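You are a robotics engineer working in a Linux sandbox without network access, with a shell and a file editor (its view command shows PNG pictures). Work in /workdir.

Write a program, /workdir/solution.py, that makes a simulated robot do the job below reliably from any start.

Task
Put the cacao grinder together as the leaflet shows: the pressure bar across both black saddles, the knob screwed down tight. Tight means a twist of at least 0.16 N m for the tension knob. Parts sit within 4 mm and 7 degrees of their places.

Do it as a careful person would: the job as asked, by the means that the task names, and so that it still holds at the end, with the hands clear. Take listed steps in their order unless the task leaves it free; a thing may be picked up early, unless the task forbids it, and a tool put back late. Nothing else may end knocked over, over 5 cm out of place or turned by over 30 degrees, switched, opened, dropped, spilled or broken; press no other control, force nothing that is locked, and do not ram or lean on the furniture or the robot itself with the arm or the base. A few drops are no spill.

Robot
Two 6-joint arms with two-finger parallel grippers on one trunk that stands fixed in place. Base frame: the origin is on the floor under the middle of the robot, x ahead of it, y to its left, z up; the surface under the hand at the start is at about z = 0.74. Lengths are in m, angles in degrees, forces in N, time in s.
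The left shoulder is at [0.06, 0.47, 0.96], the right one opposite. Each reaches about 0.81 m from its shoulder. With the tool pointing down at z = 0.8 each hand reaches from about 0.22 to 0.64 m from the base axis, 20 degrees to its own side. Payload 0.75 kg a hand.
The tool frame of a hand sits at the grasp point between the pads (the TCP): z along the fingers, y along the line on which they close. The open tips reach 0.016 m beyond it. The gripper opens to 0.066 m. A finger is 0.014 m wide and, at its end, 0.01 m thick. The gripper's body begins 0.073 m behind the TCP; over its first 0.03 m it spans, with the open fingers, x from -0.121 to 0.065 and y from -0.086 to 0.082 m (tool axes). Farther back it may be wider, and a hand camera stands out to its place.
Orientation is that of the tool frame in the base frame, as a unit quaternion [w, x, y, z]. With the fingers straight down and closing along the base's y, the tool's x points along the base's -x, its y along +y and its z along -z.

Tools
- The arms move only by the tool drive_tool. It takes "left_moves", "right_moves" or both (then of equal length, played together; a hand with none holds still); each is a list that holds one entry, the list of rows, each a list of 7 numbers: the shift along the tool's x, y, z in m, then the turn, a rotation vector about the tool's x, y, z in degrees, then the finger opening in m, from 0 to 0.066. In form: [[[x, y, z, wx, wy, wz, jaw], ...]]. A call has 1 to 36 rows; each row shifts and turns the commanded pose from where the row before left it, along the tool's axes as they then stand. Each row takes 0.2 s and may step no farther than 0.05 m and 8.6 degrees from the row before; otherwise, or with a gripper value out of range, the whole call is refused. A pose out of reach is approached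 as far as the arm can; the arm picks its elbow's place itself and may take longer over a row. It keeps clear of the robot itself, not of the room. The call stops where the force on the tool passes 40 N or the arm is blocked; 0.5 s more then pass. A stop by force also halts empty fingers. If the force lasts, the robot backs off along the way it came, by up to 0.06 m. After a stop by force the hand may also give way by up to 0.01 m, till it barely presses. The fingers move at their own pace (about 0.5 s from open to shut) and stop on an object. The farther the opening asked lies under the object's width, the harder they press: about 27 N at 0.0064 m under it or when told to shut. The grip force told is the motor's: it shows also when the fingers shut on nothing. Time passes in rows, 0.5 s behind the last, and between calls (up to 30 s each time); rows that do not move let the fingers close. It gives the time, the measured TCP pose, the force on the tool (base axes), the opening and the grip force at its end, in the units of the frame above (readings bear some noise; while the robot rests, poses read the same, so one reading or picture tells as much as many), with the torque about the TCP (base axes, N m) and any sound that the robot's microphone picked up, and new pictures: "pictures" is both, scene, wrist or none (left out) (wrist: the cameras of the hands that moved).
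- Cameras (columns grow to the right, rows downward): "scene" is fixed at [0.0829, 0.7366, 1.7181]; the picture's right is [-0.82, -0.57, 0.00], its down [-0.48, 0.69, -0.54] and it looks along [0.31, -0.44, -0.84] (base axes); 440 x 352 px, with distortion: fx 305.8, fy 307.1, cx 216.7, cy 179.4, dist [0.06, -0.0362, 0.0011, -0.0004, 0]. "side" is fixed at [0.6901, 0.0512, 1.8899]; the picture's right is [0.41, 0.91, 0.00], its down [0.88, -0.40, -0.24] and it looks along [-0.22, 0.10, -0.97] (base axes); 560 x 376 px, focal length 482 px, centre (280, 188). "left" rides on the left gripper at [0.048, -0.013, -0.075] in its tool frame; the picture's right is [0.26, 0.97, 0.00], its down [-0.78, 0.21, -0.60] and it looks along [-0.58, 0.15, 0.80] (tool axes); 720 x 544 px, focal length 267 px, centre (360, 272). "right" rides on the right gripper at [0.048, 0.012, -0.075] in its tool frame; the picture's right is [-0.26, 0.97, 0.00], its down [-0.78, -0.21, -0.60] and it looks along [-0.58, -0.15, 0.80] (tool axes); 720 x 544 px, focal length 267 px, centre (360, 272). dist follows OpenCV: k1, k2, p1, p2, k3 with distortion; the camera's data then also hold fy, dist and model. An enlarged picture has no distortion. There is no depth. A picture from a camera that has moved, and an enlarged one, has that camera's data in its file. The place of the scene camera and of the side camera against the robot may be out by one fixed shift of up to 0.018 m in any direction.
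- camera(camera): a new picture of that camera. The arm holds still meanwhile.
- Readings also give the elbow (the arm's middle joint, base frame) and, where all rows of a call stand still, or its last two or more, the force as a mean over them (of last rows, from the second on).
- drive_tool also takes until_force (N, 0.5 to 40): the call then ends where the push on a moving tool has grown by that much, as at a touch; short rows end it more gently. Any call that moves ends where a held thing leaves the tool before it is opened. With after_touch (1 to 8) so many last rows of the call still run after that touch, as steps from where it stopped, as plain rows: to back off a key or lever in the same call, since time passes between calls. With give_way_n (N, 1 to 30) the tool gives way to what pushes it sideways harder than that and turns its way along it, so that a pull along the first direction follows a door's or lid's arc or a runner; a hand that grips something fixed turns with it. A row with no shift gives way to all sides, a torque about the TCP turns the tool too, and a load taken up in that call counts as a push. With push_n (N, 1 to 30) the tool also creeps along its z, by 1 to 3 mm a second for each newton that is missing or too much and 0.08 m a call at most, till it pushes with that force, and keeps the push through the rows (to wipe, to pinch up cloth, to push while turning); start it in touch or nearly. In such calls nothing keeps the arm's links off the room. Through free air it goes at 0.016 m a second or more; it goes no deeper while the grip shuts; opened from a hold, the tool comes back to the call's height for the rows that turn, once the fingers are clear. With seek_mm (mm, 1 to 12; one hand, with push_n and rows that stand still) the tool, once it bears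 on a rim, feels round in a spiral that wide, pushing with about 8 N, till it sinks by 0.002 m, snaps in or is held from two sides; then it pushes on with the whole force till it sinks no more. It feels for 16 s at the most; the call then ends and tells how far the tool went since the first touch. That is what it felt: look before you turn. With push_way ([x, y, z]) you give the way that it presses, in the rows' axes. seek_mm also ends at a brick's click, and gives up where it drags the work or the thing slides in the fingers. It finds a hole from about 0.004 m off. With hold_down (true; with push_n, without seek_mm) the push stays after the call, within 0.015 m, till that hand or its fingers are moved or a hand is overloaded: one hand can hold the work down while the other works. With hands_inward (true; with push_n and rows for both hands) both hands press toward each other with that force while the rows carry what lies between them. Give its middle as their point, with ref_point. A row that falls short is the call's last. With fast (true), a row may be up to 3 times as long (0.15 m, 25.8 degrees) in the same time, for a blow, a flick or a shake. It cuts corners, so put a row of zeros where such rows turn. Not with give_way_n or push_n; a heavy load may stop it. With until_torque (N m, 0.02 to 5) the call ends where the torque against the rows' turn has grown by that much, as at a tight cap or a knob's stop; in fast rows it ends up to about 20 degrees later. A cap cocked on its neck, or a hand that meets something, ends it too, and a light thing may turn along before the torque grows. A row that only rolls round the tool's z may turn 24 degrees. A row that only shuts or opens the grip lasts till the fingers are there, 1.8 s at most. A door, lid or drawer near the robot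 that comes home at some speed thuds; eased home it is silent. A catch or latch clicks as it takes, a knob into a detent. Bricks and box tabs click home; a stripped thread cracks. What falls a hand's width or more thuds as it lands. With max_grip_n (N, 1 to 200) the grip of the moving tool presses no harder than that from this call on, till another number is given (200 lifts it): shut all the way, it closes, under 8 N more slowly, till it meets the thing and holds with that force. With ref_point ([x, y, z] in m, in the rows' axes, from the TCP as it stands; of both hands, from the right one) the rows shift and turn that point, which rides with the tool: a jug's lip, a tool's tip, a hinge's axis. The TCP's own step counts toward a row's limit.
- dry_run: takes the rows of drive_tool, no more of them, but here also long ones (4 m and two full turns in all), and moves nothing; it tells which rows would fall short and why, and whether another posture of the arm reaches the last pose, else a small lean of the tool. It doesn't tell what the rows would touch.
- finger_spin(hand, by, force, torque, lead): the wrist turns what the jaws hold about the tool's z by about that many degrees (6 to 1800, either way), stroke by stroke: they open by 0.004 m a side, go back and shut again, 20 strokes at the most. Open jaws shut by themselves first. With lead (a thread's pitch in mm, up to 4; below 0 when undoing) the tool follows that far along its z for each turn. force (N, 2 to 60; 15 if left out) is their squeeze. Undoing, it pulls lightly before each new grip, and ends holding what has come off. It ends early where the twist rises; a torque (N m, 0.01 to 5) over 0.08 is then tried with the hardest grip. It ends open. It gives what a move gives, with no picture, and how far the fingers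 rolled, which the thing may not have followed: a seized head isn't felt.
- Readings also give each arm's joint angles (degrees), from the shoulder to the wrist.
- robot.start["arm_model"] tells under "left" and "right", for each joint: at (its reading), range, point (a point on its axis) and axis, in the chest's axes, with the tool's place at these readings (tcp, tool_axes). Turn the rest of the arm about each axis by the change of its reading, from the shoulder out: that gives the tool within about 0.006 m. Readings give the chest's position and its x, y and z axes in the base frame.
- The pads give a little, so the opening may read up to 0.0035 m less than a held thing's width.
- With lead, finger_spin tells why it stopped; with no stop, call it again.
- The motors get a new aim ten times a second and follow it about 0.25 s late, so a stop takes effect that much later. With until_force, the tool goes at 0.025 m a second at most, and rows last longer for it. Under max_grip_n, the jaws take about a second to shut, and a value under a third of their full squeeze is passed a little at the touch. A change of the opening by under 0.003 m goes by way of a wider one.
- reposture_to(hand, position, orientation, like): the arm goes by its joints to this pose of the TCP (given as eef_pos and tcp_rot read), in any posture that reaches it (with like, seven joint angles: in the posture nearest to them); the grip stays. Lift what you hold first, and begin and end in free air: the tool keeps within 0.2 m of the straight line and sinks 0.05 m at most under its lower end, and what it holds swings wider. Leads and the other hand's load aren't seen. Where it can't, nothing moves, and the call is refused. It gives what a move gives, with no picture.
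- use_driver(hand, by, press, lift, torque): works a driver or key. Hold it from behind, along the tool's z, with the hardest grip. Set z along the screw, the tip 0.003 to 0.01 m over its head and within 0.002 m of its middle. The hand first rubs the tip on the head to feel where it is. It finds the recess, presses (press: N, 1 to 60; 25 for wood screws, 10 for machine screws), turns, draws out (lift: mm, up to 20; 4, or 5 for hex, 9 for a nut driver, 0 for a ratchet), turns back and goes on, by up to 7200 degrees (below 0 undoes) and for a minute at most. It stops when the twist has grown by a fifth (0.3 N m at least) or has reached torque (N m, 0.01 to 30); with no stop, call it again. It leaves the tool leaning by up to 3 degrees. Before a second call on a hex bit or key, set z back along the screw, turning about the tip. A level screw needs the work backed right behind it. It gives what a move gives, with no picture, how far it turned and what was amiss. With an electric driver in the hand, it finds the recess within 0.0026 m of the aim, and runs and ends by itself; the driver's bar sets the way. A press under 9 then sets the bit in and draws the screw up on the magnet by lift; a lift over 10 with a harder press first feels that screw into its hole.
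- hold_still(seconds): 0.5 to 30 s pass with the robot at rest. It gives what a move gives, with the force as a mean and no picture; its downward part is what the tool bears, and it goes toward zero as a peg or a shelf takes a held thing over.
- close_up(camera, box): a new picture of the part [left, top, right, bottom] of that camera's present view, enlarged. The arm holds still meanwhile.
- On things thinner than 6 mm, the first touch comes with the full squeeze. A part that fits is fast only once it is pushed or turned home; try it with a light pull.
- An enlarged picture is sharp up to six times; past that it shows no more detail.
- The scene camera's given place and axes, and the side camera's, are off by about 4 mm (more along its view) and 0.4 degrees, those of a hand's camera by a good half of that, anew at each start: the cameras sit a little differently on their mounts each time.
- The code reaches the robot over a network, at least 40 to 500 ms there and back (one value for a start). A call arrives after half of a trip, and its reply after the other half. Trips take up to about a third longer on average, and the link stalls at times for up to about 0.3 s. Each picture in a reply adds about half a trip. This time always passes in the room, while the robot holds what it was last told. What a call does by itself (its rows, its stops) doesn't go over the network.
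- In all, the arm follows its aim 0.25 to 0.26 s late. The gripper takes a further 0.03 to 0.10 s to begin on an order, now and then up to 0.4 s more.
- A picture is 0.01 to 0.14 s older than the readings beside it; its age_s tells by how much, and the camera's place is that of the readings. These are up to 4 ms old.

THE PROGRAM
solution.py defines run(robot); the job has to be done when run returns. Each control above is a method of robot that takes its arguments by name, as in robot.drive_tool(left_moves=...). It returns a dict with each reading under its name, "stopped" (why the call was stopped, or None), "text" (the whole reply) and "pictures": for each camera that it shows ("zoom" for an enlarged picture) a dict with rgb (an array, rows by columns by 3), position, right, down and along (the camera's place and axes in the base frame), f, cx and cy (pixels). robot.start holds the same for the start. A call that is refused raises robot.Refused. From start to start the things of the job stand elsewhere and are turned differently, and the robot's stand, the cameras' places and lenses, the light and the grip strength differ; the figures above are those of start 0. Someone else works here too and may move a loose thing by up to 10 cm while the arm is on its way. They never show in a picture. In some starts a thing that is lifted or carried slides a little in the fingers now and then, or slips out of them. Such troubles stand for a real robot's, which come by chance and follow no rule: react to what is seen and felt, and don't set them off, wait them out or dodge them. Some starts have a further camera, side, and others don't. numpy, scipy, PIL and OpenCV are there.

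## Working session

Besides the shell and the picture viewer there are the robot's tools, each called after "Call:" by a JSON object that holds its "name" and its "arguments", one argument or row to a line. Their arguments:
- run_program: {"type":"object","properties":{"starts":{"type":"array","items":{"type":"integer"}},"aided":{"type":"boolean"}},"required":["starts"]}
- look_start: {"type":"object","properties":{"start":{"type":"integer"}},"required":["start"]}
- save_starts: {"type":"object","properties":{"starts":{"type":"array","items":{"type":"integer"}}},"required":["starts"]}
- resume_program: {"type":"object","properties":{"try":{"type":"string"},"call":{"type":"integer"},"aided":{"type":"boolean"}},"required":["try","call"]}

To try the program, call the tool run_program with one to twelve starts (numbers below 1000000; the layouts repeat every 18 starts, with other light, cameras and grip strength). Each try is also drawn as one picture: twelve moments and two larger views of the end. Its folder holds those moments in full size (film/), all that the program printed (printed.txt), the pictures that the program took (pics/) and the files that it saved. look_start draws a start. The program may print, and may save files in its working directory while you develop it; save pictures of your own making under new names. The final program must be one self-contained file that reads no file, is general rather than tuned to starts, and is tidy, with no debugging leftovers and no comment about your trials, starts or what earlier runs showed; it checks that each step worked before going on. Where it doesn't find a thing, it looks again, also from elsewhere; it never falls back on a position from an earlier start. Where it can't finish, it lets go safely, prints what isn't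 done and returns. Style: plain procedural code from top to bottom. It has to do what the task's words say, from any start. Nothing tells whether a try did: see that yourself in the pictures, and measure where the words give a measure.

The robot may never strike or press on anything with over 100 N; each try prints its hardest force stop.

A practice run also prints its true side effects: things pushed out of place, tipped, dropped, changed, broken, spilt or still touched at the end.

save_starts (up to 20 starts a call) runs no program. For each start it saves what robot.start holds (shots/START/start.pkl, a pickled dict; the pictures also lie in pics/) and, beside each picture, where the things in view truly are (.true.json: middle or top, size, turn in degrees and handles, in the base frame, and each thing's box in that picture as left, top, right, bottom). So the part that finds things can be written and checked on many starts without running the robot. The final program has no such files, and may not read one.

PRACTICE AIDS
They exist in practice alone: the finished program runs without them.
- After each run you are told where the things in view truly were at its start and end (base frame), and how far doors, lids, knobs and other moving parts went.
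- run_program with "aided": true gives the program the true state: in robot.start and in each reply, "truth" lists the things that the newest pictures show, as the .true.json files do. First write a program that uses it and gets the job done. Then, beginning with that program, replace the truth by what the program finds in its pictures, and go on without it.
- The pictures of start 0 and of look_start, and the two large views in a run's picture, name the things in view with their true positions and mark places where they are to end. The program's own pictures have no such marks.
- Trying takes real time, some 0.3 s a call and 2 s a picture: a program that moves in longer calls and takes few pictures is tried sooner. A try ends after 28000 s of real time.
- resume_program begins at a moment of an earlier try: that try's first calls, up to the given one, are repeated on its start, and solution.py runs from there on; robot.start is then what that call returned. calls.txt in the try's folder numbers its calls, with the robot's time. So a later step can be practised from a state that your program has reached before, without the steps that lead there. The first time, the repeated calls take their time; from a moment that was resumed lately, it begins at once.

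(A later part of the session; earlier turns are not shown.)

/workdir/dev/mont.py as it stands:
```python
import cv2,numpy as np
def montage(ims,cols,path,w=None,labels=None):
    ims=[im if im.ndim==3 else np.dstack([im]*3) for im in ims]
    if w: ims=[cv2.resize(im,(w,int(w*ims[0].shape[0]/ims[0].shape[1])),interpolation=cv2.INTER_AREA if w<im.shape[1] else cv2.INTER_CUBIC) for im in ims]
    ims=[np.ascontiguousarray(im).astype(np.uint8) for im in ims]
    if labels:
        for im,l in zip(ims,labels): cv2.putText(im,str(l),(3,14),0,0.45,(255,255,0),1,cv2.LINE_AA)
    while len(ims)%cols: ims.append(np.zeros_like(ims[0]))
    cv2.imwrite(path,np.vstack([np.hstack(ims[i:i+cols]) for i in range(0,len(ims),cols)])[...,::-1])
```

```bash
cd /workdir; cat src/p0_head.py src/p1_shape.py src/p3_fit.py
```

```text
"""Puts the cacao grinder together, steering by the hand cameras and shape models of the parts."""
import itertools

import cv2
import numpy as np
from scipy.spatial import ConvexHull
from scipy.spatial.transform import Rotation

cv2.setNumThreads(1)
MM = 0.001
UP = np.array([0.0, 0.0, 1.0])
inv = np.linalg.inv
norm = np.linalg.norm


# ---------------------------------------------------------------- poses

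def rot(x=0.0, y=0.0, z=0.0):
    """Rotation matrix of a rotation vector in degrees."""
    return cv2.Rodrigues(np.radians([x, y, z]))[0]


def rotvec(R):
    return Rotation.from_matrix(R[:3, :3]).as_rotvec(degrees=True)


def frame(R=None, p=(0, 0, 0)):
    T = np.eye(4)
    if R is not None:
        T[:3, :3] = R
    T[:3, 3] = p
    return T


def shift(x=0.0, y=0.0, z=0.0):
    return frame(p=(x, y, z))


def turn(x=0.0, y=0.0, z=0.0):
    return frame(rot(x, y, z))


def carry(T, points):
    return np.asarray(points) @ T[:3, :3].T + T[:3, 3]


def unit(v):
    return v / np.maximum(norm(v, axis=-1, keepdims=True), 1e-12)


def gap(A, B):
    """Distance and angle between two poses."""
    return norm(A[:3, 3] - B[:3, 3]), norm(rotvec(A[:3, :3].T @ B[:3, :3]))


def swing(a, b):
    """The shortest rotation that takes direction a to direction b."""
    axis = np.cross(a, b)
    if norm(axis) < 1e-9 and np.dot(a, b) < 0:
        axis = np.cross(a, [0.3, 0.5, 0.8])
    return rot(*unit(axis) * np.degrees(np.arctan2(norm(np.cross(a, b)), np.dot(a, b))))


# ---------------------------------------------------------------- shape models (lengths given in mm)
# An edge sample is a row: point, tangent, the normals of its two faces, bevel radius, smooth flag, length.

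def edge_samples(a, b, n1, n2, bevel=0.0, smooth=False, spacing=1.5 * MM):
    a, b = np.asarray(a, float), np.asarray(b, float)
    length = norm(b - a)
    count = max(1, round((length - 2 * bevel) / spacing))
    along = bevel + (np.arange(count) + 0.5) / count * (length - 2 * bevel)
    rest = np.r_[unit(b - a), n1, n2, bevel, smooth, length / count]
    return np.hstack([a + np.outer(along, unit(b - a)), np.tile(rest, (count, 1))])


def hull(corners, bevel=0.0, smooth=False):
    """A convex solid through these corners; a smooth one shows only its outline."""
    corners = np.array(corners, float) * MM
    shape = ConvexHull(corners)
    planes, edges = shape.equations, []
    for i, others in enumerate(shape.neighbors):
        for j in others:
            if j > i and planes[i, :3] @ planes[j, :3] < (0.999999 if smooth else 0.99):
                a, b = corners[np.intersect1d(shape.simplices[i], shape.simplices[j])]
                edges.append(edge_samples(a, b, planes[i, :3], planes[j, :3], bevel * MM, smooth))
    planes = planes[np.unique(planes.round(7) + 0.0, axis=0, return_index=True)[1]]
    return {"planes": planes, "radius": None, "hole": None, "edges": np.vstack(edges), "corners": corners}


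def block(xs, ys, zs, bevel=0.0):
    return hull(list(itertools.product(xs, ys, zs)), bevel)


def circle_edges(radius, z, facing, outward=1, bevel=0.0):
    """The rim where a flat face that looks along facing * z meets a round wall."""
    count = int(np.clip(2 * np.pi * radius / 1.0, 36, 240))
    angle = np.arange(count) * 2 * np.pi / count
    radial = np.stack([np.cos(angle), np.sin(angle), 0 * angle], 1)
    rest = np.tile([0, 0, facing, bevel * MM, 0, 2 * np.pi * radius * MM / count], (count, 1))
    return np.hstack([(radial * radius + UP * z) * MM, np.cross(UP, radial), outward * radial, rest])


def rod(radius, z0, z1, bevel=0.0):
    """A round solid along z."""
    radial = [np.array([np.cos(a), np.sin(a), 0]) for a in np.radians(np.arange(0, 360, 6))]
    half = rot(z=3)
    edges = [circle_edges(radius, z0, -1, bevel=bevel), circle_edges(radius, z1, 1, bevel=bevel)]
    edges += [edge_samples((r * radius + UP * (z0 + bevel)) * MM, (r * radius + UP * (z1 - bevel)) * MM,
                           half @ r, half.T @ r, smooth=True) for r in radial]
    corners = np.array([r * radius + UP * z for r in radial[::3] for z in (z0, z1)]) * MM
    return {"planes": np.array([[0, 0, -1, z0 * MM], [0, 0, 1, -z1 * MM]]), "radius": radius * MM,
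            "hole": None, "edges": np.vstack(edges), "corners": corners}


def star(radius, wave, lobes, z0, z1, bevel):
    """A solid along z with a wavy outline."""
    angle = np.radians(np.arange(0, 360, 3))
    ring = (radius + wave * np.cos(lobes * angle))[:, None] * np.stack([np.cos(angle), np.sin(angle), 0 * angle], 1)
    sides = np.roll(ring, -1, 0) - ring
    outward = unit(np.cross(sides, UP))
    edges = []
    for i, point in enumerate(ring):
        edges.append(edge_samples((point + UP * (z0 + bevel)) * MM, (point + UP * (z1 - bevel)) * MM,
                                  outward[i - 1], outward[i], smooth=True))
        for z, facing in ((z0, -UP), (z1, UP)):
            edges.append([np.r_[(point + sides[i] / 2 + UP * z) * MM, unit(sides[i]), outward[i], facing,
                                bevel * MM, 0, norm(sides[i]) * MM]])
    corners = np.vstack([ring[::4] + UP * z0, ring[::4] + UP * z1]) * MM
    return {**rod(radius - wave, z0, z1), "edges": np.vstack(edges), "corners": corners}


def pierced(solid, hole):
    """The solid with a hole along z; the hole is given as the solid that would fill it."""
    rims = hole["edges"][np.abs(hole["edges"][:, 5]) < 0.5].copy()
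    rims[:, [6, 7, 9, 10]] *= -1
    walls = hole["planes"][np.abs(hole["planes"][:, 2]) < 0.5]
    return {**solid, "hole": {"planes": walls, "radius": hole["radius"]}, "edges": np.vstack([solid["edges"], rims])}


def depth_inside(solid, points):
    """How deep the points lie in the solid; negative outside."""
    depth = np.full(len(points), np.inf)
    if len(solid["planes"]):
        depth = -(points @ solid["planes"][:, :3].T + solid["planes"][:, 3]).max(1)
    if solid["radius"]:
        depth = np.minimum(depth, solid["radius"] - np.hypot(points[:, 0], points[:, 1]))
    if solid.get("hole"):
        depth = np.minimum(depth, -depth_inside(solid["hole"], points))
    return depth


def model(*solids):
    """Joins solids, dropping the edges that lie buried or in a seam."""
    edges = []
    for solid in solids:
        own = solid["edges"]
        keep = np.ones(len(own), bool)
        for other in solids:
            if other is not solid:
                for n1, n2 in ((own[:, 6:9], own[:, 9:12]), (own[:, 9:12], own[:, 6:9])):
                    keep &= depth_inside(other, own[:, :3] + 0.2 * MM * n1 - 0.1 * MM * n2) < 0
        edges.append(own[keep])
    corners = np.vstack([solid["corners"] for solid in solids])
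    corners = corners[ConvexHull(corners).vertices]
    middle = (corners.min(0) + corners.max(0)) / 2
    return {"solids": solids, "edges": np.vstack(edges), "corners": corners, "middle": middle,
            "reach": norm(corners - middle, axis=1).max()}


def ray_span(solid, eye, rays):
    """Where the rays eye + t * ray enter and leave a convex solid."""
    enter, leave = np.full(len(rays), -np.inf), np.full(len(rays), np.inf)
    if len(solid["planes"]):
        slope = solid["planes"][:, :3] @ rays.T + 1e-15
        t = -(solid["planes"][:, :3] @ eye + solid["planes"][:, 3])[:, None] / slope
        enter, leave = np.where(slope < 0, t, -np.inf).max(0), np.where(slope > 0, t, np.inf).min(0)
    if solid["radius"]:
        a, b = (rays[:, :2] ** 2).sum(1) + 1e-15, rays[:, :2] @ eye[:2]
        root = b * b - a * (eye[:2] @ eye[:2] - solid["radius"] ** 2)
        half = np.sqrt(np.maximum(root, 0))
        enter = np.maximum(enter, np.where(root > 0, (-b - half) / a, np.inf))
        leave = np.minimum(leave, (-b + half) / a)
    return enter, leave


def first_hit(shape, T, eye, rays):
    """The t at which each ray eye + t * ray first meets the placed shape; infinite if it misses."""
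    eye, rays = carry(inv(T), eye), rays @ T[:3, :3]
    hit = np.full(len(rays), np.inf)
    offset = shape["middle"] - eye
    near = np.flatnonzero(offset @ offset - (unit(rays) @ offset) ** 2 < shape["reach"] ** 2)
    for solid in shape["solids"] if len(near) else ():
        enter, leave = ray_span(solid, eye, rays[near])
        if solid["hole"]:
            hole_in, hole_out = ray_span(solid["hole"], eye, rays[near])
            enter = np.where((hole_in <= enter) & (hole_out > enter), hole_out, enter)
        hit[near] = np.minimum(hit[near], np.where((enter < leave) & (leave > 0), enter, np.inf))
    return hit


# ---------------------------------------------------------------- fitting shapes to pictures
# A view holds a picture and its camera's pose. A scene is a list of (shape, pose).

def make_view(picture, pose=None):
    if pose is None:
        pose = frame(np.stack([picture["right"], picture["down"], picture["along"]], 1), picture["position"])
        pose[:3, :3] = Rotation.from_matrix(pose[:3, :3]).as_matrix()
    return {"rgb": picture["rgb"], "pose": pose, "f": picture["f"], "blurred": {},
            "centre": np.array([picture["cx"], picture["cy"]]) - 0.5}


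def project(view, points):
    local = carry(inv(view["pose"]), points)
    return local[..., :2] / np.maximum(local[..., 2:], 1e-3) * view["f"] + view["centre"]


def pixel_rays(view, pixels):
    flat = (np.asarray(pixels, float) - view["centre"]) / view["f"]
    return np.concatenate([flat, np.ones(flat.shape[:-1] + (1,))], -1) @ view["pose"][:3, :3].T


def in_picture(view, pixels, margin=3):
    height, width = view["rgb"].shape[:2]
    return ((pixels >= margin) & (pixels < [width - margin, height - margin])).all(-1)


def blurred(view, sigma):
    """The logarithm of the picture, so that an edge counts the same in light and shade."""
    if sigma not in view["blurred"]:
        view["blurred"][sigma] = cv2.GaussianBlur(np.log(view["rgb"].astype(np.float32) + 14), (0, 0), sigma)
    return view["blurred"][sigma]


def sample(image, pixels):
    pixels = pixels.astype(np.float32)
    return cv2.remap(image, pixels[..., 0], pixels[..., 1], cv2.INTER_LINEAR, borderMode=cv2.BORDER_REPLICATE)


def seen_edges(view, scene, blockers=(), most=400):
    """The scene's edge samples that the view shows: points, tangents, outward ways, and which are outlines."""
    eye, rows = view["pose"][:3, 3], []
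    for shape, T in scene:
        edges = shape["edges"]
        sight = unit(carry(inv(T), eye) - edges[:, :3])
        front1, front2 = (sight * edges[:, 6:9]).sum(1) > 0, (sight * edges[:, 9:12]).sum(1) > 0
        keep = (front1 != front2) | (front1 & front2 & (edges[:, 13] == 0))
        keep &= in_picture(view, project(view, carry(T, edges[:, :3])))
        edges, sight, outline = edges[keep], sight[keep], (front1 != front2)[keep]
        n1, n2, bevel = edges[:, 6:9], edges[:, 9:12], edges[:, 12:13]
        across = np.cross(edges[:, 3:6], sight)
        weight = norm(across, axis=1) * edges[:, 14]
        across = unit(across) * np.sign((across * (n1 + n2)).sum(1))[:, None]
        outward = np.where(outline[:, None], across, unit(n1 + n2))
        points = edges[:, :3] + bevel * (outward - (n1 + n2) / (1 + (n1 * n2).sum(1))[:, None])
        rows.append(np.column_stack([carry(T, points), edges[:, 3:6] @ T[:3, :3].T, outward @ T[:3, :3].T, outline,
                                     weight / norm(carry(T, points) - eye, axis=1) * shape.get("weight", 1)]))
    rows = np.vstack(rows)
    for limit, things in ((3 * most, list(scene) + list(blockers)), (most, ())):
        if len(rows) > limit:
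            total = np.cumsum(rows[:, 10])
            rows = rows[np.unique(np.searchsorted(total, (np.arange(limit) + 0.5) / limit * total[-1]))]
            rows[:, 10] = 1
        for shape, T in things:
            rays = rows[:, :3] + (0.3 * MM + shape.get("bevel", 0)) * rows[:, 6:9] - eye
            rows = rows[first_hit(shape, T, eye, rays) > 1]
    return rows[:, :3], rows[:, 3:6], rows[:, 6:9], rows[:, 9] > 0


def image_normals(view, points, tangents):
    pixels = project(view, points)
    along = unit(project(view, points + 1e-4 * tangents) - pixels)
    return pixels, np.stack([-along[:, 1], along[:, 0]], 1)


def find_edges(view, pixels, normals, reach):
    """The three clearest edges within reach pixels of each point along its normal: offsets and strengths."""
    stride = 1 if reach < 12 else 2 if reach < 30 else 4
    image = blurred(view, 0.8 * stride)
    steps = np.arange(-int(reach / stride) - 2, int(reach / stride) + 3) * stride
    line = pixels[:, None] + steps[:, None] * normals[:, None]
    along = np.stack([normals[:, 1], -normals[:, 0]], 1)[:, None] * (1.5 + stride)
    strips = np.stack([sample(image, line + k * along) for k in (-1, 0, 1)])
    slopes = strips[:, :, 2:] - strips[:, :, :-2]
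    mean = slopes.mean(0)
    strength = np.sqrt((mean ** 2).mean(2)) - 0.7 * np.sqrt(((slopes - mean) ** 2).mean((0, 3)))
    left, mid, right = strength[:, :-2], strength[:, 1:-1], strength[:, 2:]
    peak = np.where((mid >= left) & (mid > right) & in_picture(view, line[:, 2:-2], 1), np.maximum(mid, 0), 0)
    offsets = steps[2:-2] + stride * np.clip(0.5 * (left - right) / np.minimum(left - 2 * mid + right, -1e-9), -1, 1)
    best = np.argsort(-peak, 1)[:, :3]
    peak = np.take_along_axis(peak, best, 1)
    return np.take_along_axis(offsets, best, 1), peak ** 2 / (peak ** 2 + 0.07 ** 2)


def nudge(step, pivot):
    """The motion for a small step (shift, then rotation vector in radians) about the pivot."""
    R = rot(*np.degrees(step[3:]))
    return frame(R, pivot + step[:3] - R @ pivot)


def spread(shifts, turns, axes=np.eye(3)):
    """The information matrix of a pose that is known to so many mm and degrees along the given axes."""
    info = np.zeros((6, 6))
    info[:3, :3] = axes @ np.diag(np.broadcast_to(np.array(shifts) * MM, 3) ** -2.0) @ axes.T
    info[3:, 3:] = axes @ np.diag(np.broadcast_to(np.radians(turns), 3) ** -2.0) @ axes.T
    return info


def edge_slopes(view, points, normals, pivot):
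    """How each point moves along its image normal with a small step of the scene about the pivot."""
    R, eye = view["pose"][:3, :3], view["pose"][:3, 3]
    local = (points - eye) @ R
    pull = np.column_stack([normals, -(normals * local[:, :2]).sum(1) / local[:, 2]]) * (view["f"] / local[:, 2:]) @ R.T
    return np.hstack([pull, np.cross(points - pivot, pull)])


def fit(views, scene, prior, reach, blockers=(), start=None, pivot=None, most=400):
    """Moves the scene as one body until its edges lie on the pictures' edges.

    reach is how far off (m) an edge may be at first. Gives the motion, the share of edges found and the
    information matrix of the result about the pivot."""
    motion = np.eye(4) if start is None else start
    pivot = carry(scene[0][1], scene[0][0]["middle"]) if pivot is None else pivot
    pixel = min(norm(pivot - view["pose"][:3, 3]) / view["f"] for view in views)
    reach, share, info = max(reach / pixel, 4.0), 0.0, prior
    while True:
        found = []
        for view in views:
            placed = [(shape, motion @ T) for shape, T in scene]
            points, tangents, _, _ = seen_edges(view, placed, list(blockers) + view.get("blockers", []), most)
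            if len(points) >= 8:
                pixels, normals = image_normals(view, points, tangents)
                offsets, strengths = find_edges(view, pixels, normals, reach)
                targets = (pixels * normals).sum(1)[:, None] + offsets
                found.append((view, carry(inv(motion), points), normals, targets, strengths))
        if not found:
            return motion, 0.0, prior
        for width in np.maximum(reach * np.array([0.5, 0.4, 0.3, 0.22, 0.16]), 0.9):
            centre = carry(motion, pivot)
            info = prior.copy()
            pull = -prior @ np.r_[centre - pivot, np.radians(rotvec(motion))]
            support = []
            for view, points, normals, targets, strengths in found:
                points = carry(motion, points)
                miss = targets - (project(view, points) * normals).sum(1)[:, None]
                weights = strengths * np.exp(-0.5 * (miss / width) ** 2)
                weights *= 0.12 / width ** 2 / (weights.sum(1, keepdims=True) + 0.3)
                slopes = edge_slopes(view, points, normals, centre)
                info += slopes.T @ (slopes * weights.sum(1, keepdims=True))
                pull += slopes.T @ (weights * miss).sum(1)
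                support.append((strengths * np.exp(-0.5 * (miss / max(1.3, 0.25 * MM / pixel)) ** 2)).max(1))
            motion = nudge(np.linalg.solve(info, pull), centre) @ motion
            share = np.concatenate(support).mean()
        if reach <= 4:
            return motion, share, info
        reach = max(reach * 0.42, 4.0)


def edge_maps(view, scale):
    """For eight directions, how clearly the shrunken picture has an edge across that direction."""
    if ("maps", scale) not in view["blurred"]:
        small = cv2.resize(blurred(view, 0.8), None, fx=1 / scale, fy=1 / scale, interpolation=cv2.INTER_AREA)
        gx, gy = cv2.Sobel(small, -1, 1, 0) / 4, cv2.Sobel(small, -1, 0, 1) / 4
        xx, xy, yy = (cv2.GaussianBlur(product.mean(2), (0, 0), 0.8) for product in (gx * gx, gx * gy, gy * gy))
        total, angles = xx + yy, np.arange(8) * np.pi / 4
        maps = [((xx - yy) * np.cos(a) + 2 * xy * np.sin(a)) / (total + 0.08 ** 2) for a in angles]
        view["blurred"]["maps", scale] = np.maximum(np.array(maps, np.float32), 0) ** 2
    return view["blurred"]["maps", scale]


def slide_search(view, scene, reach, blockers=(), count=1):
    """Slides the scene's edges over the picture by up to reach (m). Gives the best (score, motion) pairs."""
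    points, tangents, _, _ = seen_edges(view, scene, list(blockers) + view.get("blockers", []), 250)
    if len(points) < 8:
        return []
    pixels, normals = image_normals(view, points, tangents)
    middle = points.mean(0)
    depth = carry(inv(view["pose"]), middle)[2]
    scale = int(np.clip(np.ptp(pixels, axis=0).max() / 70, 1, 6))
    span = int(min(reach / depth * view["f"] / scale + 1, 60))
    maps = np.pad(edge_maps(view, scale), ((0, 0), (span, span + 2), (span, span + 2)), constant_values=0.1)
    cells = np.round((pixels + 0.5) / scale - 0.5).astype(int)
    ways = np.round(np.arctan2(normals[:, 1], normals[:, 0]) / (np.pi / 8)).astype(int) % 8
    score = sum(maps[w, y:y + 2 * span + 1, x:x + 2 * span + 1] for w, (x, y) in zip(ways, cells)) / len(cells)
    ys, xs = np.nonzero(score >= cv2.dilate(score, np.ones((5, 5))))
    results = []
    for i in np.argsort(-score[ys, xs])[:count]:
        slide = np.array([xs[i] - span, ys[i] - span, 0]) * scale * depth / view["f"]
        results.append((score[ys[i], xs[i]], frame(p=view["pose"][:3, :3] @ slide)))
    return results
```

```bash
cd /workdir; cat dev/base0.py dev/common.py dev/dims.py dev/m_cradle.py dev/m_rest.py
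```

```text
import numpy as np, cv2, time, pickle
from scipy.spatial.transform import Rotation as Rot
np.set_printoptions(precision=4,suppress=True,linewidth=200)
def rot(v): return Rot.from_rotvec(v,degrees=True).as_matrix()
def rotvec(R): return Rot.from_matrix(R).as_rotvec(degrees=True)
def frame(R=np.eye(3),p=(0,0,0)):
    T=np.eye(4);T[:3,:3]=R;T[:3,3]=p;return T
inv=np.linalg.inv
def pose(r,h):
    q=r[h+'_tcp_rot']; return frame(Rot.from_quat([q[1],q[2],q[3],q[0]]).as_matrix(),r[h+'_eef_pos'])
SIDE={'left':1,'right':-1}
DOWN=np.diag([-1.,1,-1])
def links(h,q):
    s=SIDE[h]
    A=frame(rot([0,0,-s*q[0]]),[0.06,s*0.47,0.96])
    B=A@frame(rot([0,q[1],0]))
    C=B@frame(rot([0,q[2]-90,0]),[0.05955,0,0.3])
    D=C@frame(rot([-s*q[3],0,0]),[0.2,0,0])
    E=D@frame(rot([0,q[4],0]),[0.1,0,0])
    F=E@frame(rot([-s*q[5],0,0]))@frame(rot([0,90,0]),[0.2,0,0])
    return A,B,C,D,E,F
def fk(h,q): return links(h,q)[-1]
def joints(r,h): return np.delete(np.array(r[h+'_joint angles']),2)
def ik(h,T):
    s=SIDE[h]
    w=T[:3,3]-0.2*T[:3,2]-[0.06,s*0.47,0.96]
    az=np.degrees(np.arctan2(w[1],w[0])); r=np.hypot(w[0],w[1]); d=np.hypot(r,w[2])
    L=np.hypot(0.05955,0.3); a0=np.degrees(np.arctan2(0.05955,0.3))
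    c=(L*L+d*d-0.09)/(2*L*d)
    if abs(c)>1: return None
    el=np.degrees(np.arctan2(w[2],r)+np.arccos(c))
    q1=90-el-a0
    e=L*np.array([np.cos(np.radians(el)),np.sin(np.radians(el))])
    fp=-np.degrees(np.arctan2(w[2]-e[1],r-e[0]))
    q2=fp+90-q1
    M=(rot([0,0,az])@rot([0,fp,0])).T@T[:3,:3]@rot([0,-90,0])
    a,b,c=Rot.from_matrix(M).as_euler('XYX',degrees=True)
    return np.array([-s*az,q1,q2,-s*a,b,-s*c])
class Arm:
    def __init__(s,robot,h):
        s.robot=robot;s.h=h;s.r=robot.start;s.cmd=pose(s.r,h);s.jaw=0.066;s.log=[]
    def rows(s,Ts,jaw=None,**kw):
        if jaw is not None: s.jaw=jaw
        rows=[]
        for T in Ts:
            D=inv(s.cmd)@T; rows.append([float(x) for x in (*D[:3,3],*rotvec(D[:3,:3]),s.jaw)]); s.cmd=T
        for i in range(0,len(rows),36):
            s.r=getattr(s.robot,'drive_tool')(**{s.h+'_moves':[rows[i:i+36]]},**kw)
            if s.r['stopped']: print('stopped',s.r['stopped']); break
        s.log.append((s.cmd.copy(),{k:v for k,v in s.r.items() if k not in('pictures','text')}))
        return s.r
    def line(s,T,step=0.04,astep=8,**kw):
        A=s.cmd; v=rotvec(A[:3,:3].T@T[:3,:3]); d=T[:3,3]-A[:3,3]
        n=int(max(1,np.ceil(np.linalg.norm(d)/step),np.ceil(np.linalg.norm(v)/astep)))
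        return s.rows([frame(A[:3,:3]@rot(v*k/n),A[:3,3]+d*k/n) for k in range(1,n+1)],**kw)
    def now(s): return pose(s.r,s.h)
def down(p,yaw=0,pitch=0,roll=0):
    # pitch>0: fingers point forward (along the heading yaw)
    return frame(rot([0,0,yaw])@rot([0,-pitch,0])@rot([roll,0,0])@DOWN,p)
def campose(p): return frame(np.stack([p['right'],p['down'],p['along']],1),p['position'])
def project(p,X):
    c=(np.asarray(X)-p['position'])@np.stack([p['right'],p['down'],p['along']],1)
    return c[...,:2]/c[...,2:]*p['f']+[p['cx'],p['cy']]
def box_at(uv,z,W=720,H=544):
    w,h=W/z,H/z; x=float(np.clip(uv[0]-w/2,0,W-w)); y=float(np.clip(uv[1]-h/2,0,H-h)); return [x,y,x+w,y+h]
QLO=np.array([-170,-100,4,-172,-103,-172.]);QHI=np.array([170,68,176,172,124,172.])
def ikok(h,T):
    q=ik(h,T)
    if q is None or (q<QLO).any() or (q>QHI).any(): return None
    return q
def jmove(a,q1,speed=1.0,**kw):
    q0=a.q
    n=1
    while True:
        Ts=[fk(a.h,q0+(q1-q0)*k/n) for k in range(n+1)]
        if all(np.linalg.norm(A[:3,3]-B[:3,3])<0.045*speed and np.linalg.norm(rotvec(A[:3,:3].T@B[:3,:3]))<8.2*speed for A,B in zip(Ts,Ts[1:])): break
        n+=1
    a.q=q1.copy()
    return a.rows(Ts[1:],**kw)
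def raised(h,T,z):
    # same azimuth, higher up, pitched outward until reachable
    s=SIDE[h]; az=np.degrees(np.arctan2(T[1,3]-s*0.47,T[0,3]-0.06)); ax=rot([0,0,az])@[0,-1,0]
    for t in range(0,60,3):
        U=frame(rot(ax*t)@T[:3,:3],[T[0,3],T[1,3],z]); q=ikok(h,U)
        if q is not None and q[2]>12: return q
import sys,glob,pickle,json,time,os
os.environ.setdefault('OPENBLAS_NUM_THREADS','1')
sys.path.insert(0,'/workdir/dev')
from mont import montage
def _load(g,upto='p9'):
    for f in sorted(glob.glob('/workdir/src/p*.py')):
        if os.path.basename(f)<upto: exec(compile(open(f).read(),f,'exec'),g)
_load(globals())
np.set_printoptions(precision=3,suppress=True,linewidth=200)
def draw(view,scene,blockers=(),im=None,col=(255,0,255),most=1500,r=1):
    im=view['rgb'].copy() if im is None else im
    P,t,o,ol=seen_edges(view,scene,list(blockers)+view.get('blockers',[]),most)
    for u,k in zip(project(view,P),ol): cv2.circle(im,(int(u[0]*16),int(u[1]*16)),int(r*12),col if k else (0,255,255),-1,cv2.LINE_AA,4)
    return im
from common import *
import common
def fit_dims(build,par,free,views,poses,prior,iters=4,reach=4,sd=1.0,verbose=True,blockers=lambda v:()):
    """joint fit of dimension parameters and per-view poses"""
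    par=dict(par); par0=dict(par)
    for it in range(iters):
        M=build(par); Ms=[build({**par,k:par[k]+0.05}) for k in free]
        H=np.eye(len(free))/sd**2; g=np.array([(par0[k]-par[k])/sd**2 for k in free]); sh=[]
        rr=max(4,reach*0.6**it)
        from scipy.spatial import cKDTree
        E=M['edges']
        key=lambda E:np.hstack([E[:,:3]*1000,E[:,6:12]*3,E[:,13:14]*10])
        Ds=[]
        for m in Ms:
            d,j=cKDTree(key(m['edges'])).query(key(E)); D=m['edges'][j,:3]-E[:,:3]; t=E[:,3:6]
            D-=t*(D*t).sum(1)[:,None]; db=(m['edges'][j,12]-E[:,12])
            D[norm(D,axis=1)>0.2e-3]=0; Ds.append((D/0.05,db/0.05))
        tree=cKDTree(E[:,:3])
        for i,v in enumerate(views):
            bl=blockers(v)
            mo,s,_=fit([v],[(M,poses[i])],prior,rr*norm(poses[i][:3,3]-v['pose'][:3,3])/v['f'],bl,most=900); poses[i]=T=mo@poses[i]; sh.append(s)
            P,t,o,ol=seen_edges(v,[(M,T)],bl,2500); u,n=image_normals(v,P,t); off,st=find_edges(v,u,n,rr)
            w=st*np.exp(-0.5*(off/(rr*0.4))**2); w/= (w.sum(1,keepdims=True)+0.3); W=w.sum(1); miss=(w*off).sum(1)/np.maximum(W,1e-6)
            J=edge_slopes(v,P,n,carry(T,M['middle'])); j=tree.query(carry(inv(T),P))[1]
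            n1,n2=E[j,6:9],E[j,9:12]; bv=o-((n1+n2)/(1+(n1*n2).sum(1))[:,None])@T[:3,:3].T
            K=np.stack([(J[:,:3]*(D[j]@T[:3,:3].T+db[j][:,None]*bv)).sum(1) for D,db in Ds],1)
            W=W*0.1; A=J.T@(J*W[:,None])+prior; B=J.T@(K*W[:,None]); Ai=inv(A)
            H+=K.T@(K*W[:,None])-B.T@Ai@B; g+=K.T@(W*miss)-B.T@Ai@(J.T@(W*miss))
        d=np.linalg.solve(H,g); s=np.sqrt(np.diag(inv(H)))
        for k,x in zip(free,d): par[k]+=x
    if verbose: print('share',np.round(sh,2)); print(' '.join(f'{k}={par[k]:.2f}({x:.2f})' for k,x in zip(free,s)))
    return par,poses
def load_shots(run):
    return pickle.load(open(f'/workdir/runs/{run}/shots.pkl','rb'))
from dims import *
def build(p):
    b=p['b']; S=[pierced(block((-p['hx'],p['hx']),(-p['hy'],p['hy']),(p['hz0'],p['hz1']),b),block((-p['ho'],p['ho']),(-p['ho'],p['ho']),(p['hz0'],p['hz1'])))]
    for s in(1,-1):
        S.append(pierced(block((-p['ax'],p['ax']),(s*p['hy'],s*86),(p['az0'],p['az1']),b),block((-p['sx'],p['sx']),(s*p['sy0'],s*p['sy1']),(p['az0'],p['az1']))))
        for xs in((s*p['f0'],s*p['f1']),(s*p['f2'],s*p['f3'])):
            S.append(hull([(x,k*y,z) for x in xs for k in(1,-1) for y,z in((p['y0'],0),(p['y0'],p['z1']),(p['y1'],p['z2']))],b))
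            for k in(1,-1):
                S.append(hull([(x,k*y,z) for x in xs for y,z in((p['sl'],p['z2']),(p['y1'],p['z2']),(p['y2'],p['z3']),(p['sl2'],p['z3']),(p['sl'],p['z4']))],b))
        for k in(1,-1): S.append(block((s*p['f1'],s*p['f2']),(k*p['by'],k*p['y0']),(0,p['bz']),b))
    return model(*S)
par=dict(b=0.6,hx=23,hy=11,hz0=37,hz1=59,ho=7.3,ax=7.5,az0=46,az1=56,sx=3,sy0=43,sy1=81,f0=24.5,f1=32.5,f2=69.5,f3=77.5,y0=33,z1=9,y1=15,z2=18,y2=11,z3=42,sl=4.5,sl2=6,z4=38,by=28,bz=8)
if __name__=='__main__':
    S=load_shots('005_start2'); M=build(par); T0=frame(rot(z=-90),[0.551,0,0.754])
    ids=[i for i,s in enumerate(S) if s[0]=='runner cradle' and s[2]>1]
    views=[make_view(S[i][4]) for i in ids]; poses=[]
    t0=time.time()
    for v in views:
        best=max([(sc,mo@T0@turn(z=a)) for a in(-4,0,4) for sc,mo in slide_search(v,[(M,T0@turn(z=a))],0.035)],key=lambda x:x[0])
        mo,s,_=fit([v],[(M,best[1])],spread(15,5),0.006); poses.append(mo@best[1]); print(round(best[0],2),round(s,2),end='; ')
    print(time.time()-t0)
    pickle.dump((ids,poses),open('/tmp/cr.pkl','wb'))
    montage([draw(views[k],[(M,poses[k])]) for k in(1,4,7,10,16,22)],3,'/workdir/pics/a.png',w=600)
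from dims import *
import base0 as b0
def squircle(a,z,n,cnt=40):
    t=np.arange(cnt)*2*np.pi/cnt; c,s=np.cos(t),np.sin(t); r=a/(abs(c)**n+abs(s)**n)**(1/n)
    return np.stack([r*c,r*s,0*t+z],1)
def base(p):
    body=hull(np.vstack([squircle(p['a0'],p['z0'],p['n']),squircle(p['a1'],p['z1'],p['n']),squircle(p['a2'],p['z2'],p['n']),squircle(p['a3'],p['z3'],p['n'])]),smooth=True)
    disc=rod(p['dr'],p['z3'],p['dz'])
    q=p['sq']
    return model(body,disc,rod(p['r1'],p['dz'],p['s1'],p['b1']),block((-q,q),(-q,q),(p['s1'],p['s2']),p['b2']),rod(p['r3'],p['s2'],208,p['b3']))
def drum(p): return model(pierced(rod(95,0,72),rod(p['ri'],0,72)),pierced(rod(p['ri'],0,p['fl']),rod(p['hr'],0,p['fl'])),pierced(rod(p['tr'],p['fl'],p['th'],p['b']),rod(p['hr'],p['fl'],p['th'])))
def ring(p): return model(pierced(rod(16,0,p['h'],p['b']),rod(p['ri'],0,p['h'])))
def seat(p): return model(pierced(rod(13,0,p['h'],p['b']),rod(p['ri'],0,p['h'])))
def spring(p): return model(pierced(rod(9.2,0,p['h'],p['b']),rod(p['ri'],0,p['h'])))
def knob(p): return model(star(p['r'],p['w'],5,p['z0'],25,p['b']),rod(p['hr'],0,p['z0']))
def bar(p): return model(pierced(block((-68,68),(-p['y'],p['y']),(0,p['h']),p['b']),block((-p['ho'],p['ho']),(-p['ho'],p['ho']),(0,p['h']))))
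def saddle(p): return model(block((-p['x'],p['x']),(-p['y'],p['y']),(p['z'],38),p['b']),*[block((s*p['x0'],s*p['x1']),(-p['ly'],p['ly']),(0,p['z']),p['b2']) for s in(1,-1)])
def scraper(p): return model(block((-21,21),(-p['y'],p['y']),(p['z'],78),p['b']),hull([(s*x,k*y,z) for s in(1,-1) for k in(1,-1) for x,y,z in((p['x'],p['t'],p['z']),(p['x'],p['t'],p['cz']),(p['cx'],p['ct'],0))],p['b2']))
def runner(p): return model(rod(26,-p['w'],p['w'],p['b']),rod(p['r'],-p['l'],p['l'],p['b2']))
PAR=dict(base=dict(a0=100,z0=8,a1=99,z1=45,a2=95,z2=62,a3=84,z3=70,n=4,dr=70,dz=72,r1=8,s1=125,s2=170,sq=6,r3=4,b1=1,b2=1,b3=1),
 drum=dict(ri=92,fl=8,hr=8.7,tr=15,th=48,b=1),ring=dict(h=8,b=0.2,ri=9.3),seat=dict(h=8,b=0.2,ri=5.3),spring=dict(h=20,b=1,ri=6.5),
 knob=dict(r=17.8,w=2,z0=13,b=1.5,hr=10),bar=dict(y=11,h=10,b=0.5,ho=7.3),saddle=dict(x=26.5,y=8,z=28,b=0.8,x0=18.5,x1=26.5,ly=4,b2=0.6),
 scraper=dict(y=7,z=62,b=1,x=17.5,t=2.5,cz=3,cx=15.5,ct=1.5,b2=0.5),runner=dict(w=16.5,b=1.5,r=4,l=26.5,b2=0.8))
def finger(p,jaw,s):
    y=jaw/2
    return hull([(x,s*(y+d),z) for x,d,z in[(p['t0'],p['ti'],p['zt']),(p['t1'],p['ti'],p['zt']),(p['t0'],p['tt'],p['zt']),(p['t1'],p['tt'],p['zt']),(p['x0'],p['gi'],-50),(p['x1'],p['gi'],-50),(p['x0'],p['bt'],-50),(p['x1'],p['bt'],-50)]])
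PAR['finger']=dict(t0=-5,t1=5,ti=0,tt=2,zt=16,x0=-26,x1=26,gi=1,bt=20)
def blockers(v):
    return [(model(*[finger(dict(PAR['finger'],t0=-8,t1=8,ti=-3,gi=-3,zt=19,x0=-32,x1=34),66,s) for s in(1,-1)]),v['tool'])]
def getviews(run,ids,corr=None):
    S=load_shots(run); V=[]
    for i in ids:
        v=make_view(S[i][4]); v['tool']=b0.pose(S[i][3],S[i][1]); V.append(v)
        if corr:
            h=S[i][1]; q=b0.joints(S[i][3],h); off,mt=corr[h]
            W=b0.fk(h,q+off)@inv(b0.fk(h,q)); v['pose']=W@v['pose']@shift(*np.array(mt)*MM); v['tool']=W@v['tool']
    return V
C2={'left':([1.3,-0.08,0.2,-2.79,-1.75,0.94],[1.29,-0.24,-1.29]),'right':([0.84,-0.02,-0.07,-1.86,-0.72,2.08],[1.72,1.93,-1.99])}
def lock(V,M,T0,reach,prior,yaws=(0,)):
    out=[]
    for v in V:
        bl=blockers(v); c=carry(T0,M['middle'])
        H=[shift(*c)@turn(z=a)@shift(*-c)@T0 for a in yaws]
        r=[(sc,mo@T) for T in H for sc,mo in slide_search(v,[(M,T)],reach,bl)]
        if not r: out.append(T0); continue
        T=max(r,key=lambda x:x[0])[1]
        mo,s,_=fit([v],[(M,T)],prior,0.003 if M['reach']<0.05 else 0.006,bl); out.append(mo@T)
    return out
def go(name,sets,free=None,sd=2,reach=12,show=2):
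    B=globals()[name]; p=PAR[name]; M=B(p); V=[];P=[]
    for run,ids,corr,T0,yaws in sets:
        v=getviews(run,ids,corr); V+=v; P+=lock(v,M,T0,0.004 if corr else 0.03,spread(3,1) if corr else spread(10,4),yaws)
    print(name); p,P=fit_dims(B,p,free or list(p),V,P,spread(4,2),iters=5,reach=reach,sd=sd,blockers=blockers)
    p,P=fit_dims(B,p,free or list(p),V,P,spread(4,2),iters=3,reach=6,sd=sd,blockers=blockers,verbose=False)
    print('  ',{k:round(float(x),2) for k,x in p.items()}); M=B(p)
    return [draw(v,[(M,T)],blockers(v),most=400,r=1.3) for v,T in zip(V,P)],V,P,p
```

```bash
cd /workdir; cat dev/t2.py dev/t4.py dev/mont.py tr.py solution.py; cat shots/0/pics/000_side.true.json | head -c 2500; ls start0/pics shots/0/pics; cat start0/pics/000_scene.json
```

```text
from m_cradle import *
import base0 as b0
from scipy.optimize import least_squares
S=load_shots('005_start2'); ids,poses,p=pickle.load(open('/tmp/cr2.pkl','rb'))
T0=frame(rot(z=-90),[0.551,0,0.754])
d0=pickle.load(open('/workdir/shots/2/start.pkl','rb'))
L=pickle.load(open('/workdir/runs/005_start2/log.pkl','rb'))
def gtorque(h,q):
    A,B,C,D,E,F=b0.links(h,q); s=b0.SIDE[h]
    ms=[(0.8,carry(B,[0.02,0,0.2]),1),(0.32,carry(C,[0.1,0,0]),2),(0.41,carry(D,[0.05,0,0]),3),(0.12,carry(E,[0.045,0,0]),4),(0.62,carry(F,[-0.012,0,-0.11]),5)]
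    ax=[(A,-s*UP),(B,B[:3,1]),(C,C[:3,1]),(D,-s*D[:3,0]),(E,E[:3,1]),(E,-s*F[:3,2])]
    return np.array([sum(np.cross(c-T[:3,3],-9.81*m*UP)@a for m,c,k in ms if k>=j) for j,(T,a) in enumerate(ax)])
for h in('left','right'):
    D=[]
    mount=inv(b0.pose(d0,h))@make_view(d0['pictures'][h])['pose']
    for k,(i,T) in enumerate(zip(ids,poses)):
        if S[i][1]!=h or k in(12,19): continue
        r=S[i][3]; C=make_view(S[i][4])['pose']; q=b0.joints(r,h)
        qr=b0.ik(h,C@inv(mount))
        if qr is not None and q[2]>25: q=qr
        j=[n for n,(c,rr) in enumerate(L[h]) if rr['t']==r['t']][0]
        qc=b0.ik(h,L[h][j][0]); qp=b0.ik(h,L[h][j-1][0])
        D.append((q,inv(C)@T,gtorque(h,q),np.sign(qc-qp),inv(b0.fk(h,q))@C))
    for name,use in [('off',[1,0,0,0,0]),('off+flex',[1,1,0,0,0]),('off+flex+mount',[1,1,0,1,0]),('off+flex+dir+mount',[1,1,1,1,0]),('off+flex+sign+mount',[1,1,0,1,1])]:
        def res(x,raw=False):
            out=[]
            for q,O,tau,dr,mt in D:
                qq=q+x[:6]+use[1]*x[6:12]*tau+use[2]*x[12:18]*dr+use[4]*x[28:34]*np.tanh(tau/0.02)
                W=b0.fk(h,qq)@mt@frame(rot(*x[21:24]*use[3]),x[18:21]*MM*use[3])@O
                Tt=frame(rot(z=x[27]),x[24:27]*MM)
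                E=inv(T0@Tt)@W
                out.append(np.r_[E[:3,3]/MM/0.3,rotvec(E)/0.1])
            if raw: return np.array(out)*np.r_[[.3]*3,[.1]*3]
            return np.r_[np.ravel(out),x[:6]/3,x[6:12]/1,x[12:18]/0.5,x[18:21]/2.5,x[21:24]/0.25,x[24:27]/0.4,x[27]/0.3,x[28:34]/0.5]
        x=least_squares(res,np.zeros(34)).x
        print(h,name,'rms',np.sqrt((res(x,True)**2).mean(0)).round(2),'off',x[:6].round(2),'flex',x[6:12].round(2),'dir',x[12:18].round(2),'mount',x[18:24].round(2),'sg',x[28:].round(2))
    print(np.array([d[2] for d in D]).round(2)[:4])
from common import *
import base0 as b0
O=pickle.load(open('/workdir/runs/006_start3/fr.pkl','rb'))
def refine(r):
    q=b0.joints(r,'left'); T=b0.pose(r,'left'); F=b0.fk('left',q)
    J=np.stack([np.r_[(b0.fk('left',q+d)[:3,3]-F[:3,3])/0.01,F[:3,:3]@rotvec(inv(F)@b0.fk('left',q+d))/0.01] for d in np.eye(6)*0.01],1)
    e=np.r_[T[:3,3]-F[:3,3],F[:3,:3]@rotvec(inv(F)@T)]; w=np.r_[[1/0.1e-3]*3,[1/0.04]*3]
    return q+np.linalg.lstsq(np.vstack([J*w[:,None],np.eye(6)/0.035]),np.r_[e*w,np.zeros(6)],rcond=None)[0]
np.set_printoptions(precision=2,linewidth=250)
for k in range(0,len(O),16):
    B=O[k:k+16]; j=B[0][0]; q0=B[3][1]; Q=np.array([refine(r) for _,_,r in B])
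    if k%96==0: print('q0',q0)
    print(j,'cmd ',np.array([q[j]-q0[j] for _,q,r in B])); print('  read',Q[:,j]-q0[j],'others ptp',np.ptp(Q,axis=0))
print()
for k in list(range(0,32))+list(range(96,112)):
    j,q,r=O[k]; C=b0.fk('left',q); T=b0.pose(r,'left'); A=rot(z=-q[0])
    print(j,r['t'],'dq',np.round(q-refine(r),2),'dp',(C[:3,3]-T[:3,3])@A*1000,'F',np.array(r['left_wrist_force'])@A)
import cv2,numpy as np
def montage(ims,cols,path,w=None,labels=None):
    ims=[im if im.ndim==3 else np.dstack([im]*3) for im in ims]
    if w: ims=[cv2.resize(im,(w,int(w*ims[0].shape[0]/ims[0].shape[1])),interpolation=cv2.INTER_AREA if w<im.shape[1] else cv2.INTER_CUBIC) for im in ims]
    ims=[np.ascontiguousarray(im).astype(np.uint8) for im in ims]
    if labels:
        for im,l in zip(ims,labels): cv2.putText(im,str(l),(3,14),0,0.45,(255,255,0),1,cv2.LINE_AA)
    while len(ims)%cols: ims.append(np.zeros_like(ims[0]))
    cv2.imwrite(path,np.vstack([np.hstack(ims[i:i+cols]) for i in range(0,len(ims),cols)])[...,::-1])
import json,glob,collections
def truth(s):
    T={}
    for f in glob.glob(f'shots/{s}/pics/*.true.json'):
        for t in json.load(open(f))['things']:
            T[(t['name'],tuple(t['centre']))]=t
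    return sorted(T.values(),key=lambda t:t['name'])
if __name__=='__main__':
    by=collections.defaultdict(list)
    for s in range(18):
        for t in truth(s): by[t['name']].append((s,t))
    for n,l in by.items():
        print(n,set(tuple(t['size']) for s,t in l), set(k for s,t in l for k in t))
        print('  '+'; '.join(f"{s}:{t['centre'][0]*1000:.0f},{t['centre'][1]*1000:.0f},{t['centre'][2]*1000:.0f} y{t['yaw']:.0f} t{t['tilt']}" for s,t in l))
import sys; sys.path.insert(0,'/workdir/dev')
from base0 import *
def run(robot):
    A={h:Arm(robot,h) for h in SIDE}
    for h in A: A[h].q=ik(h,A[h].cmd)
    L,R=A['left'],A['right']
    shots=[]
    def snap(a,X,zs,name,r=None):
        p=robot.camera(camera=a.h)['pictures'][a.h]; r=r or a.r; shots.append((name,a.h,1,r,p))
        for z in zs:
            shots.append((name,a.h,z,r,robot.close_up(camera=a.h,box=box_at(project(p,X),z))['pictures']['zoom']))
    jmove(R,ik('right',down([0.36,-0.2,1.1],70,80)))
    for yaw in(0,45,90,-90,-135,-180):
        T=down([0.38,0.08,1.04],yaw-20); q=ik('left',T); q[5]=(q[5]+20)%360-20 if yaw<-100 and q[5]<0 else q[5]
        q=np.clip(q,QLO,QHI); jmove(L,q); snap(R,[0.38,0.08,1.12],[2.2],'hand',L.r)
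    jmove(L,ik('left',down([0.38,0.08,1.1],-60,70))); snap(R,[0.38,0.08,1.1],[2.2],'hand',L.r)
    jmove(R,ik('right',down([0.33,-0.3,1.06],30,0)))
    jmove(L,ik('left',down([0.36,0.3,1.06],-20,0)))
    for j in(0.066,0.04,0.02,0.0):
        L.rows([L.cmd]*3,jaw=j); snap(L,L.cmd[:3,3],[2.5],'jaw')
        R.rows([R.cmd]*3,jaw=j); snap(R,R.cmd[:3,3],[2.5],'jaw')
    L.rows([L.cmd]*3,jaw=0.066)
    th={t['name']:np.array(t['centre']) for t in robot.start['truth']}
    B=th['grinder base']; D=th['grinder drum']
    def view(X,name,opts,z):
        for yaw,pit,d in opts:
            T=down(X,yaw,pit); T[:3,3]-=T[:3,2]*d+T[:3,0]*0.03; q=ikok('left',T)
            if q is None: print('no',name,yaw,pit); continue
            jmove(L,raised('left',L.cmd,1.06)); jmove(L,raised('left',T,1.06)); jmove(L,q); snap(L,X,z,name)
    view(B,'base',[(-20,15,0.2),(-60,25,0.2),(10,35,0.22),(-30,45,0.22),(-90,30,0.22),(40,20,0.2)],[1.8])
    view(B+[0,0,0.07],'shaft',[(-20,15,0.1),(-60,30,0.1),(10,45,0.12),(-30,60,0.12)],[3])
    view(D,'drum',[(10,10,0.16),(50,25,0.18),(-20,40,0.2),(0,25,0.16)],[1.7])
    view(th['tension knob'],'knob',[(-50,10,0.1),(-90,20,0.11),(-20,0,0.1),(-70,40,0.14)],[5])
    jmove(L,raised('left',L.cmd,1.06))
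    pickle.dump([(n,h,z,{k:v for k,v in r.items() if k!='pictures'},p) for n,h,z,r,p in shots],open('shots.pkl','wb'))
{"time_s": 0.0, "things": [{"name": "grinder base", "centre": [0.525, 0.322, 0.858], "size": [0.2, 0.201, 0.208], "yaw": 86.0, "tilt": 0, "foot_top_z": [0.754, 0.962], "box": [309, 145, 406, 241]}, {"name": "grinder drum", "centre": [0.568, 0.579, 0.79], "size": [0.19, 0.19, 0.072], "yaw": -157.0, "tilt": 0, "foot_top_z": [0.754, 0.826], "box": [418, 121, 511, 207]}, {"name": "thrust ring", "centre": [0.293, 0.5, 0.758], "size": [0.032, 0.032, 0.008], "yaw": -142.0, "tilt": 0, "foot_top_z": [0.754, 0.762], "box": [371, 79, 384, 92]}, {"name": "runner cradle", "centre": [0.544, 0.112, 0.783], "size": [0.155, 0.172, 0.059], "yaw": -90.0, "tilt": 0, "foot_top_z": [0.754, 0.813], "box": [242, 200, 315, 272]}, {"name": "stone runner", "centre": [0.398, 0.536, 0.78], "size": [0.053, 0.052, 0.052], "yaw": 98.0, "tilt": 0, "foot_top_z": [0.754, 0.806], "box": [400, 100, 424, 124]}, {"name": "runner saddle", "centre": [0.405, -0.085, 0.766], "size": [0.053, 0.016, 0.038], "yaw": 89.0, "tilt": 18, "foot_top_z": [0.74, 0.793], "box": [163, 210, 191, 226]}, {"name": "drum scraper", "centre": [0.639, -0.08, 0.758], "size": [0.042, 0.014, 0.078], "yaw": -67.0, "tilt": 81, "foot_top_z": [0.743, 0.772], "box": [200, 293, 236, 329]}, {"name": "spring seat", "centre": [0.296, 0.56, 0.758], "size": [0.026, 0.026, 0.008], "yaw": 144.0, "tilt": 0, "foot_top_z": [0.754, 0.762], "box": [394, 73, 404, 83]}, {"name": "stone runner", "centre": [0.385, 0.742, 0.78], "size": [0.053, 0.052, 0.052], "yaw": -11.0, "tilt": 0, "foot_top_z": [0.754, 0.806], "box": [470, 66, 495, 87]}, {"name": "runner saddle", "centre": [0.511, -0.14, 0.759], "size": [0.053, 0.016, 0.038], "yaw": 49.0, "tilt":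 0, "foot_top_z": [0.74, 0.778], "box": [159, 263, 186, 276]}, {"name": "drum scraper", "centre": [0.472, -0.033, 0.759], "size": [0.042, 0.014, 0.078], "yaw": -125.0, "tilt": 85, "foot_top_z": [0.749, 0.769], "box": [199, 218, 222, 253]}, {"name": "spring seat", "centre": [0.362, -0.011, 0.758], "size": [0.026, 0.026, 0.008], "yaw": 106.0, "tilt": 0, "foot_top_z": [0.754, 0.762], "box": [195, 185, 206, 196]}, {"name": "pressure bar", "centre": [0.333, 0.17, 0.759], "size": [0.136, 0.022, 0.01], "yaw": -117.0, "tilt": 0, "foot_top_z": [0.754, 0.764], "box": [237, 145, 293, 156]}, {"name": "pressure spring", "centre": [0.303, 0.394, 0.764], "size": [0.019, 0.018, 0.02], "yaw": -92.0, "tilt": 0, "foot_top_z": [0.754, 0.774], "box": [338, 99, 346, 109]}, {"name": "tension knob", "centre": [0.294, 0.349, shots/0/pics:
000_left.json
000_left.png
000_left.true.json
000_right.json
000_right.png
000_right.true.json
000_scene.json
000_scene.png
000_scene.true.json
000_side.json
000_side.png
000_side.true.json

start0/pics:
000_left.json
000_left.png
000_right.json
000_right.png
000_scene.json
000_scene.png
000_side.json
000_side.png
{"position": [0.0829, 0.7366, 1.7181], "right": [-0.8197, -0.5728, 0.0], "down": [-0.4836, 0.692, -0.536], "along": [0.307, -0.4393, -0.8442], "f": 305.8, "cx": 216.7, "cy": 179.4, "fy": 307.1, "dist": [0.06, -0.0362, 0.0011, -0.0004, 0], "model": "radial", "age_s": 0.05}
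```

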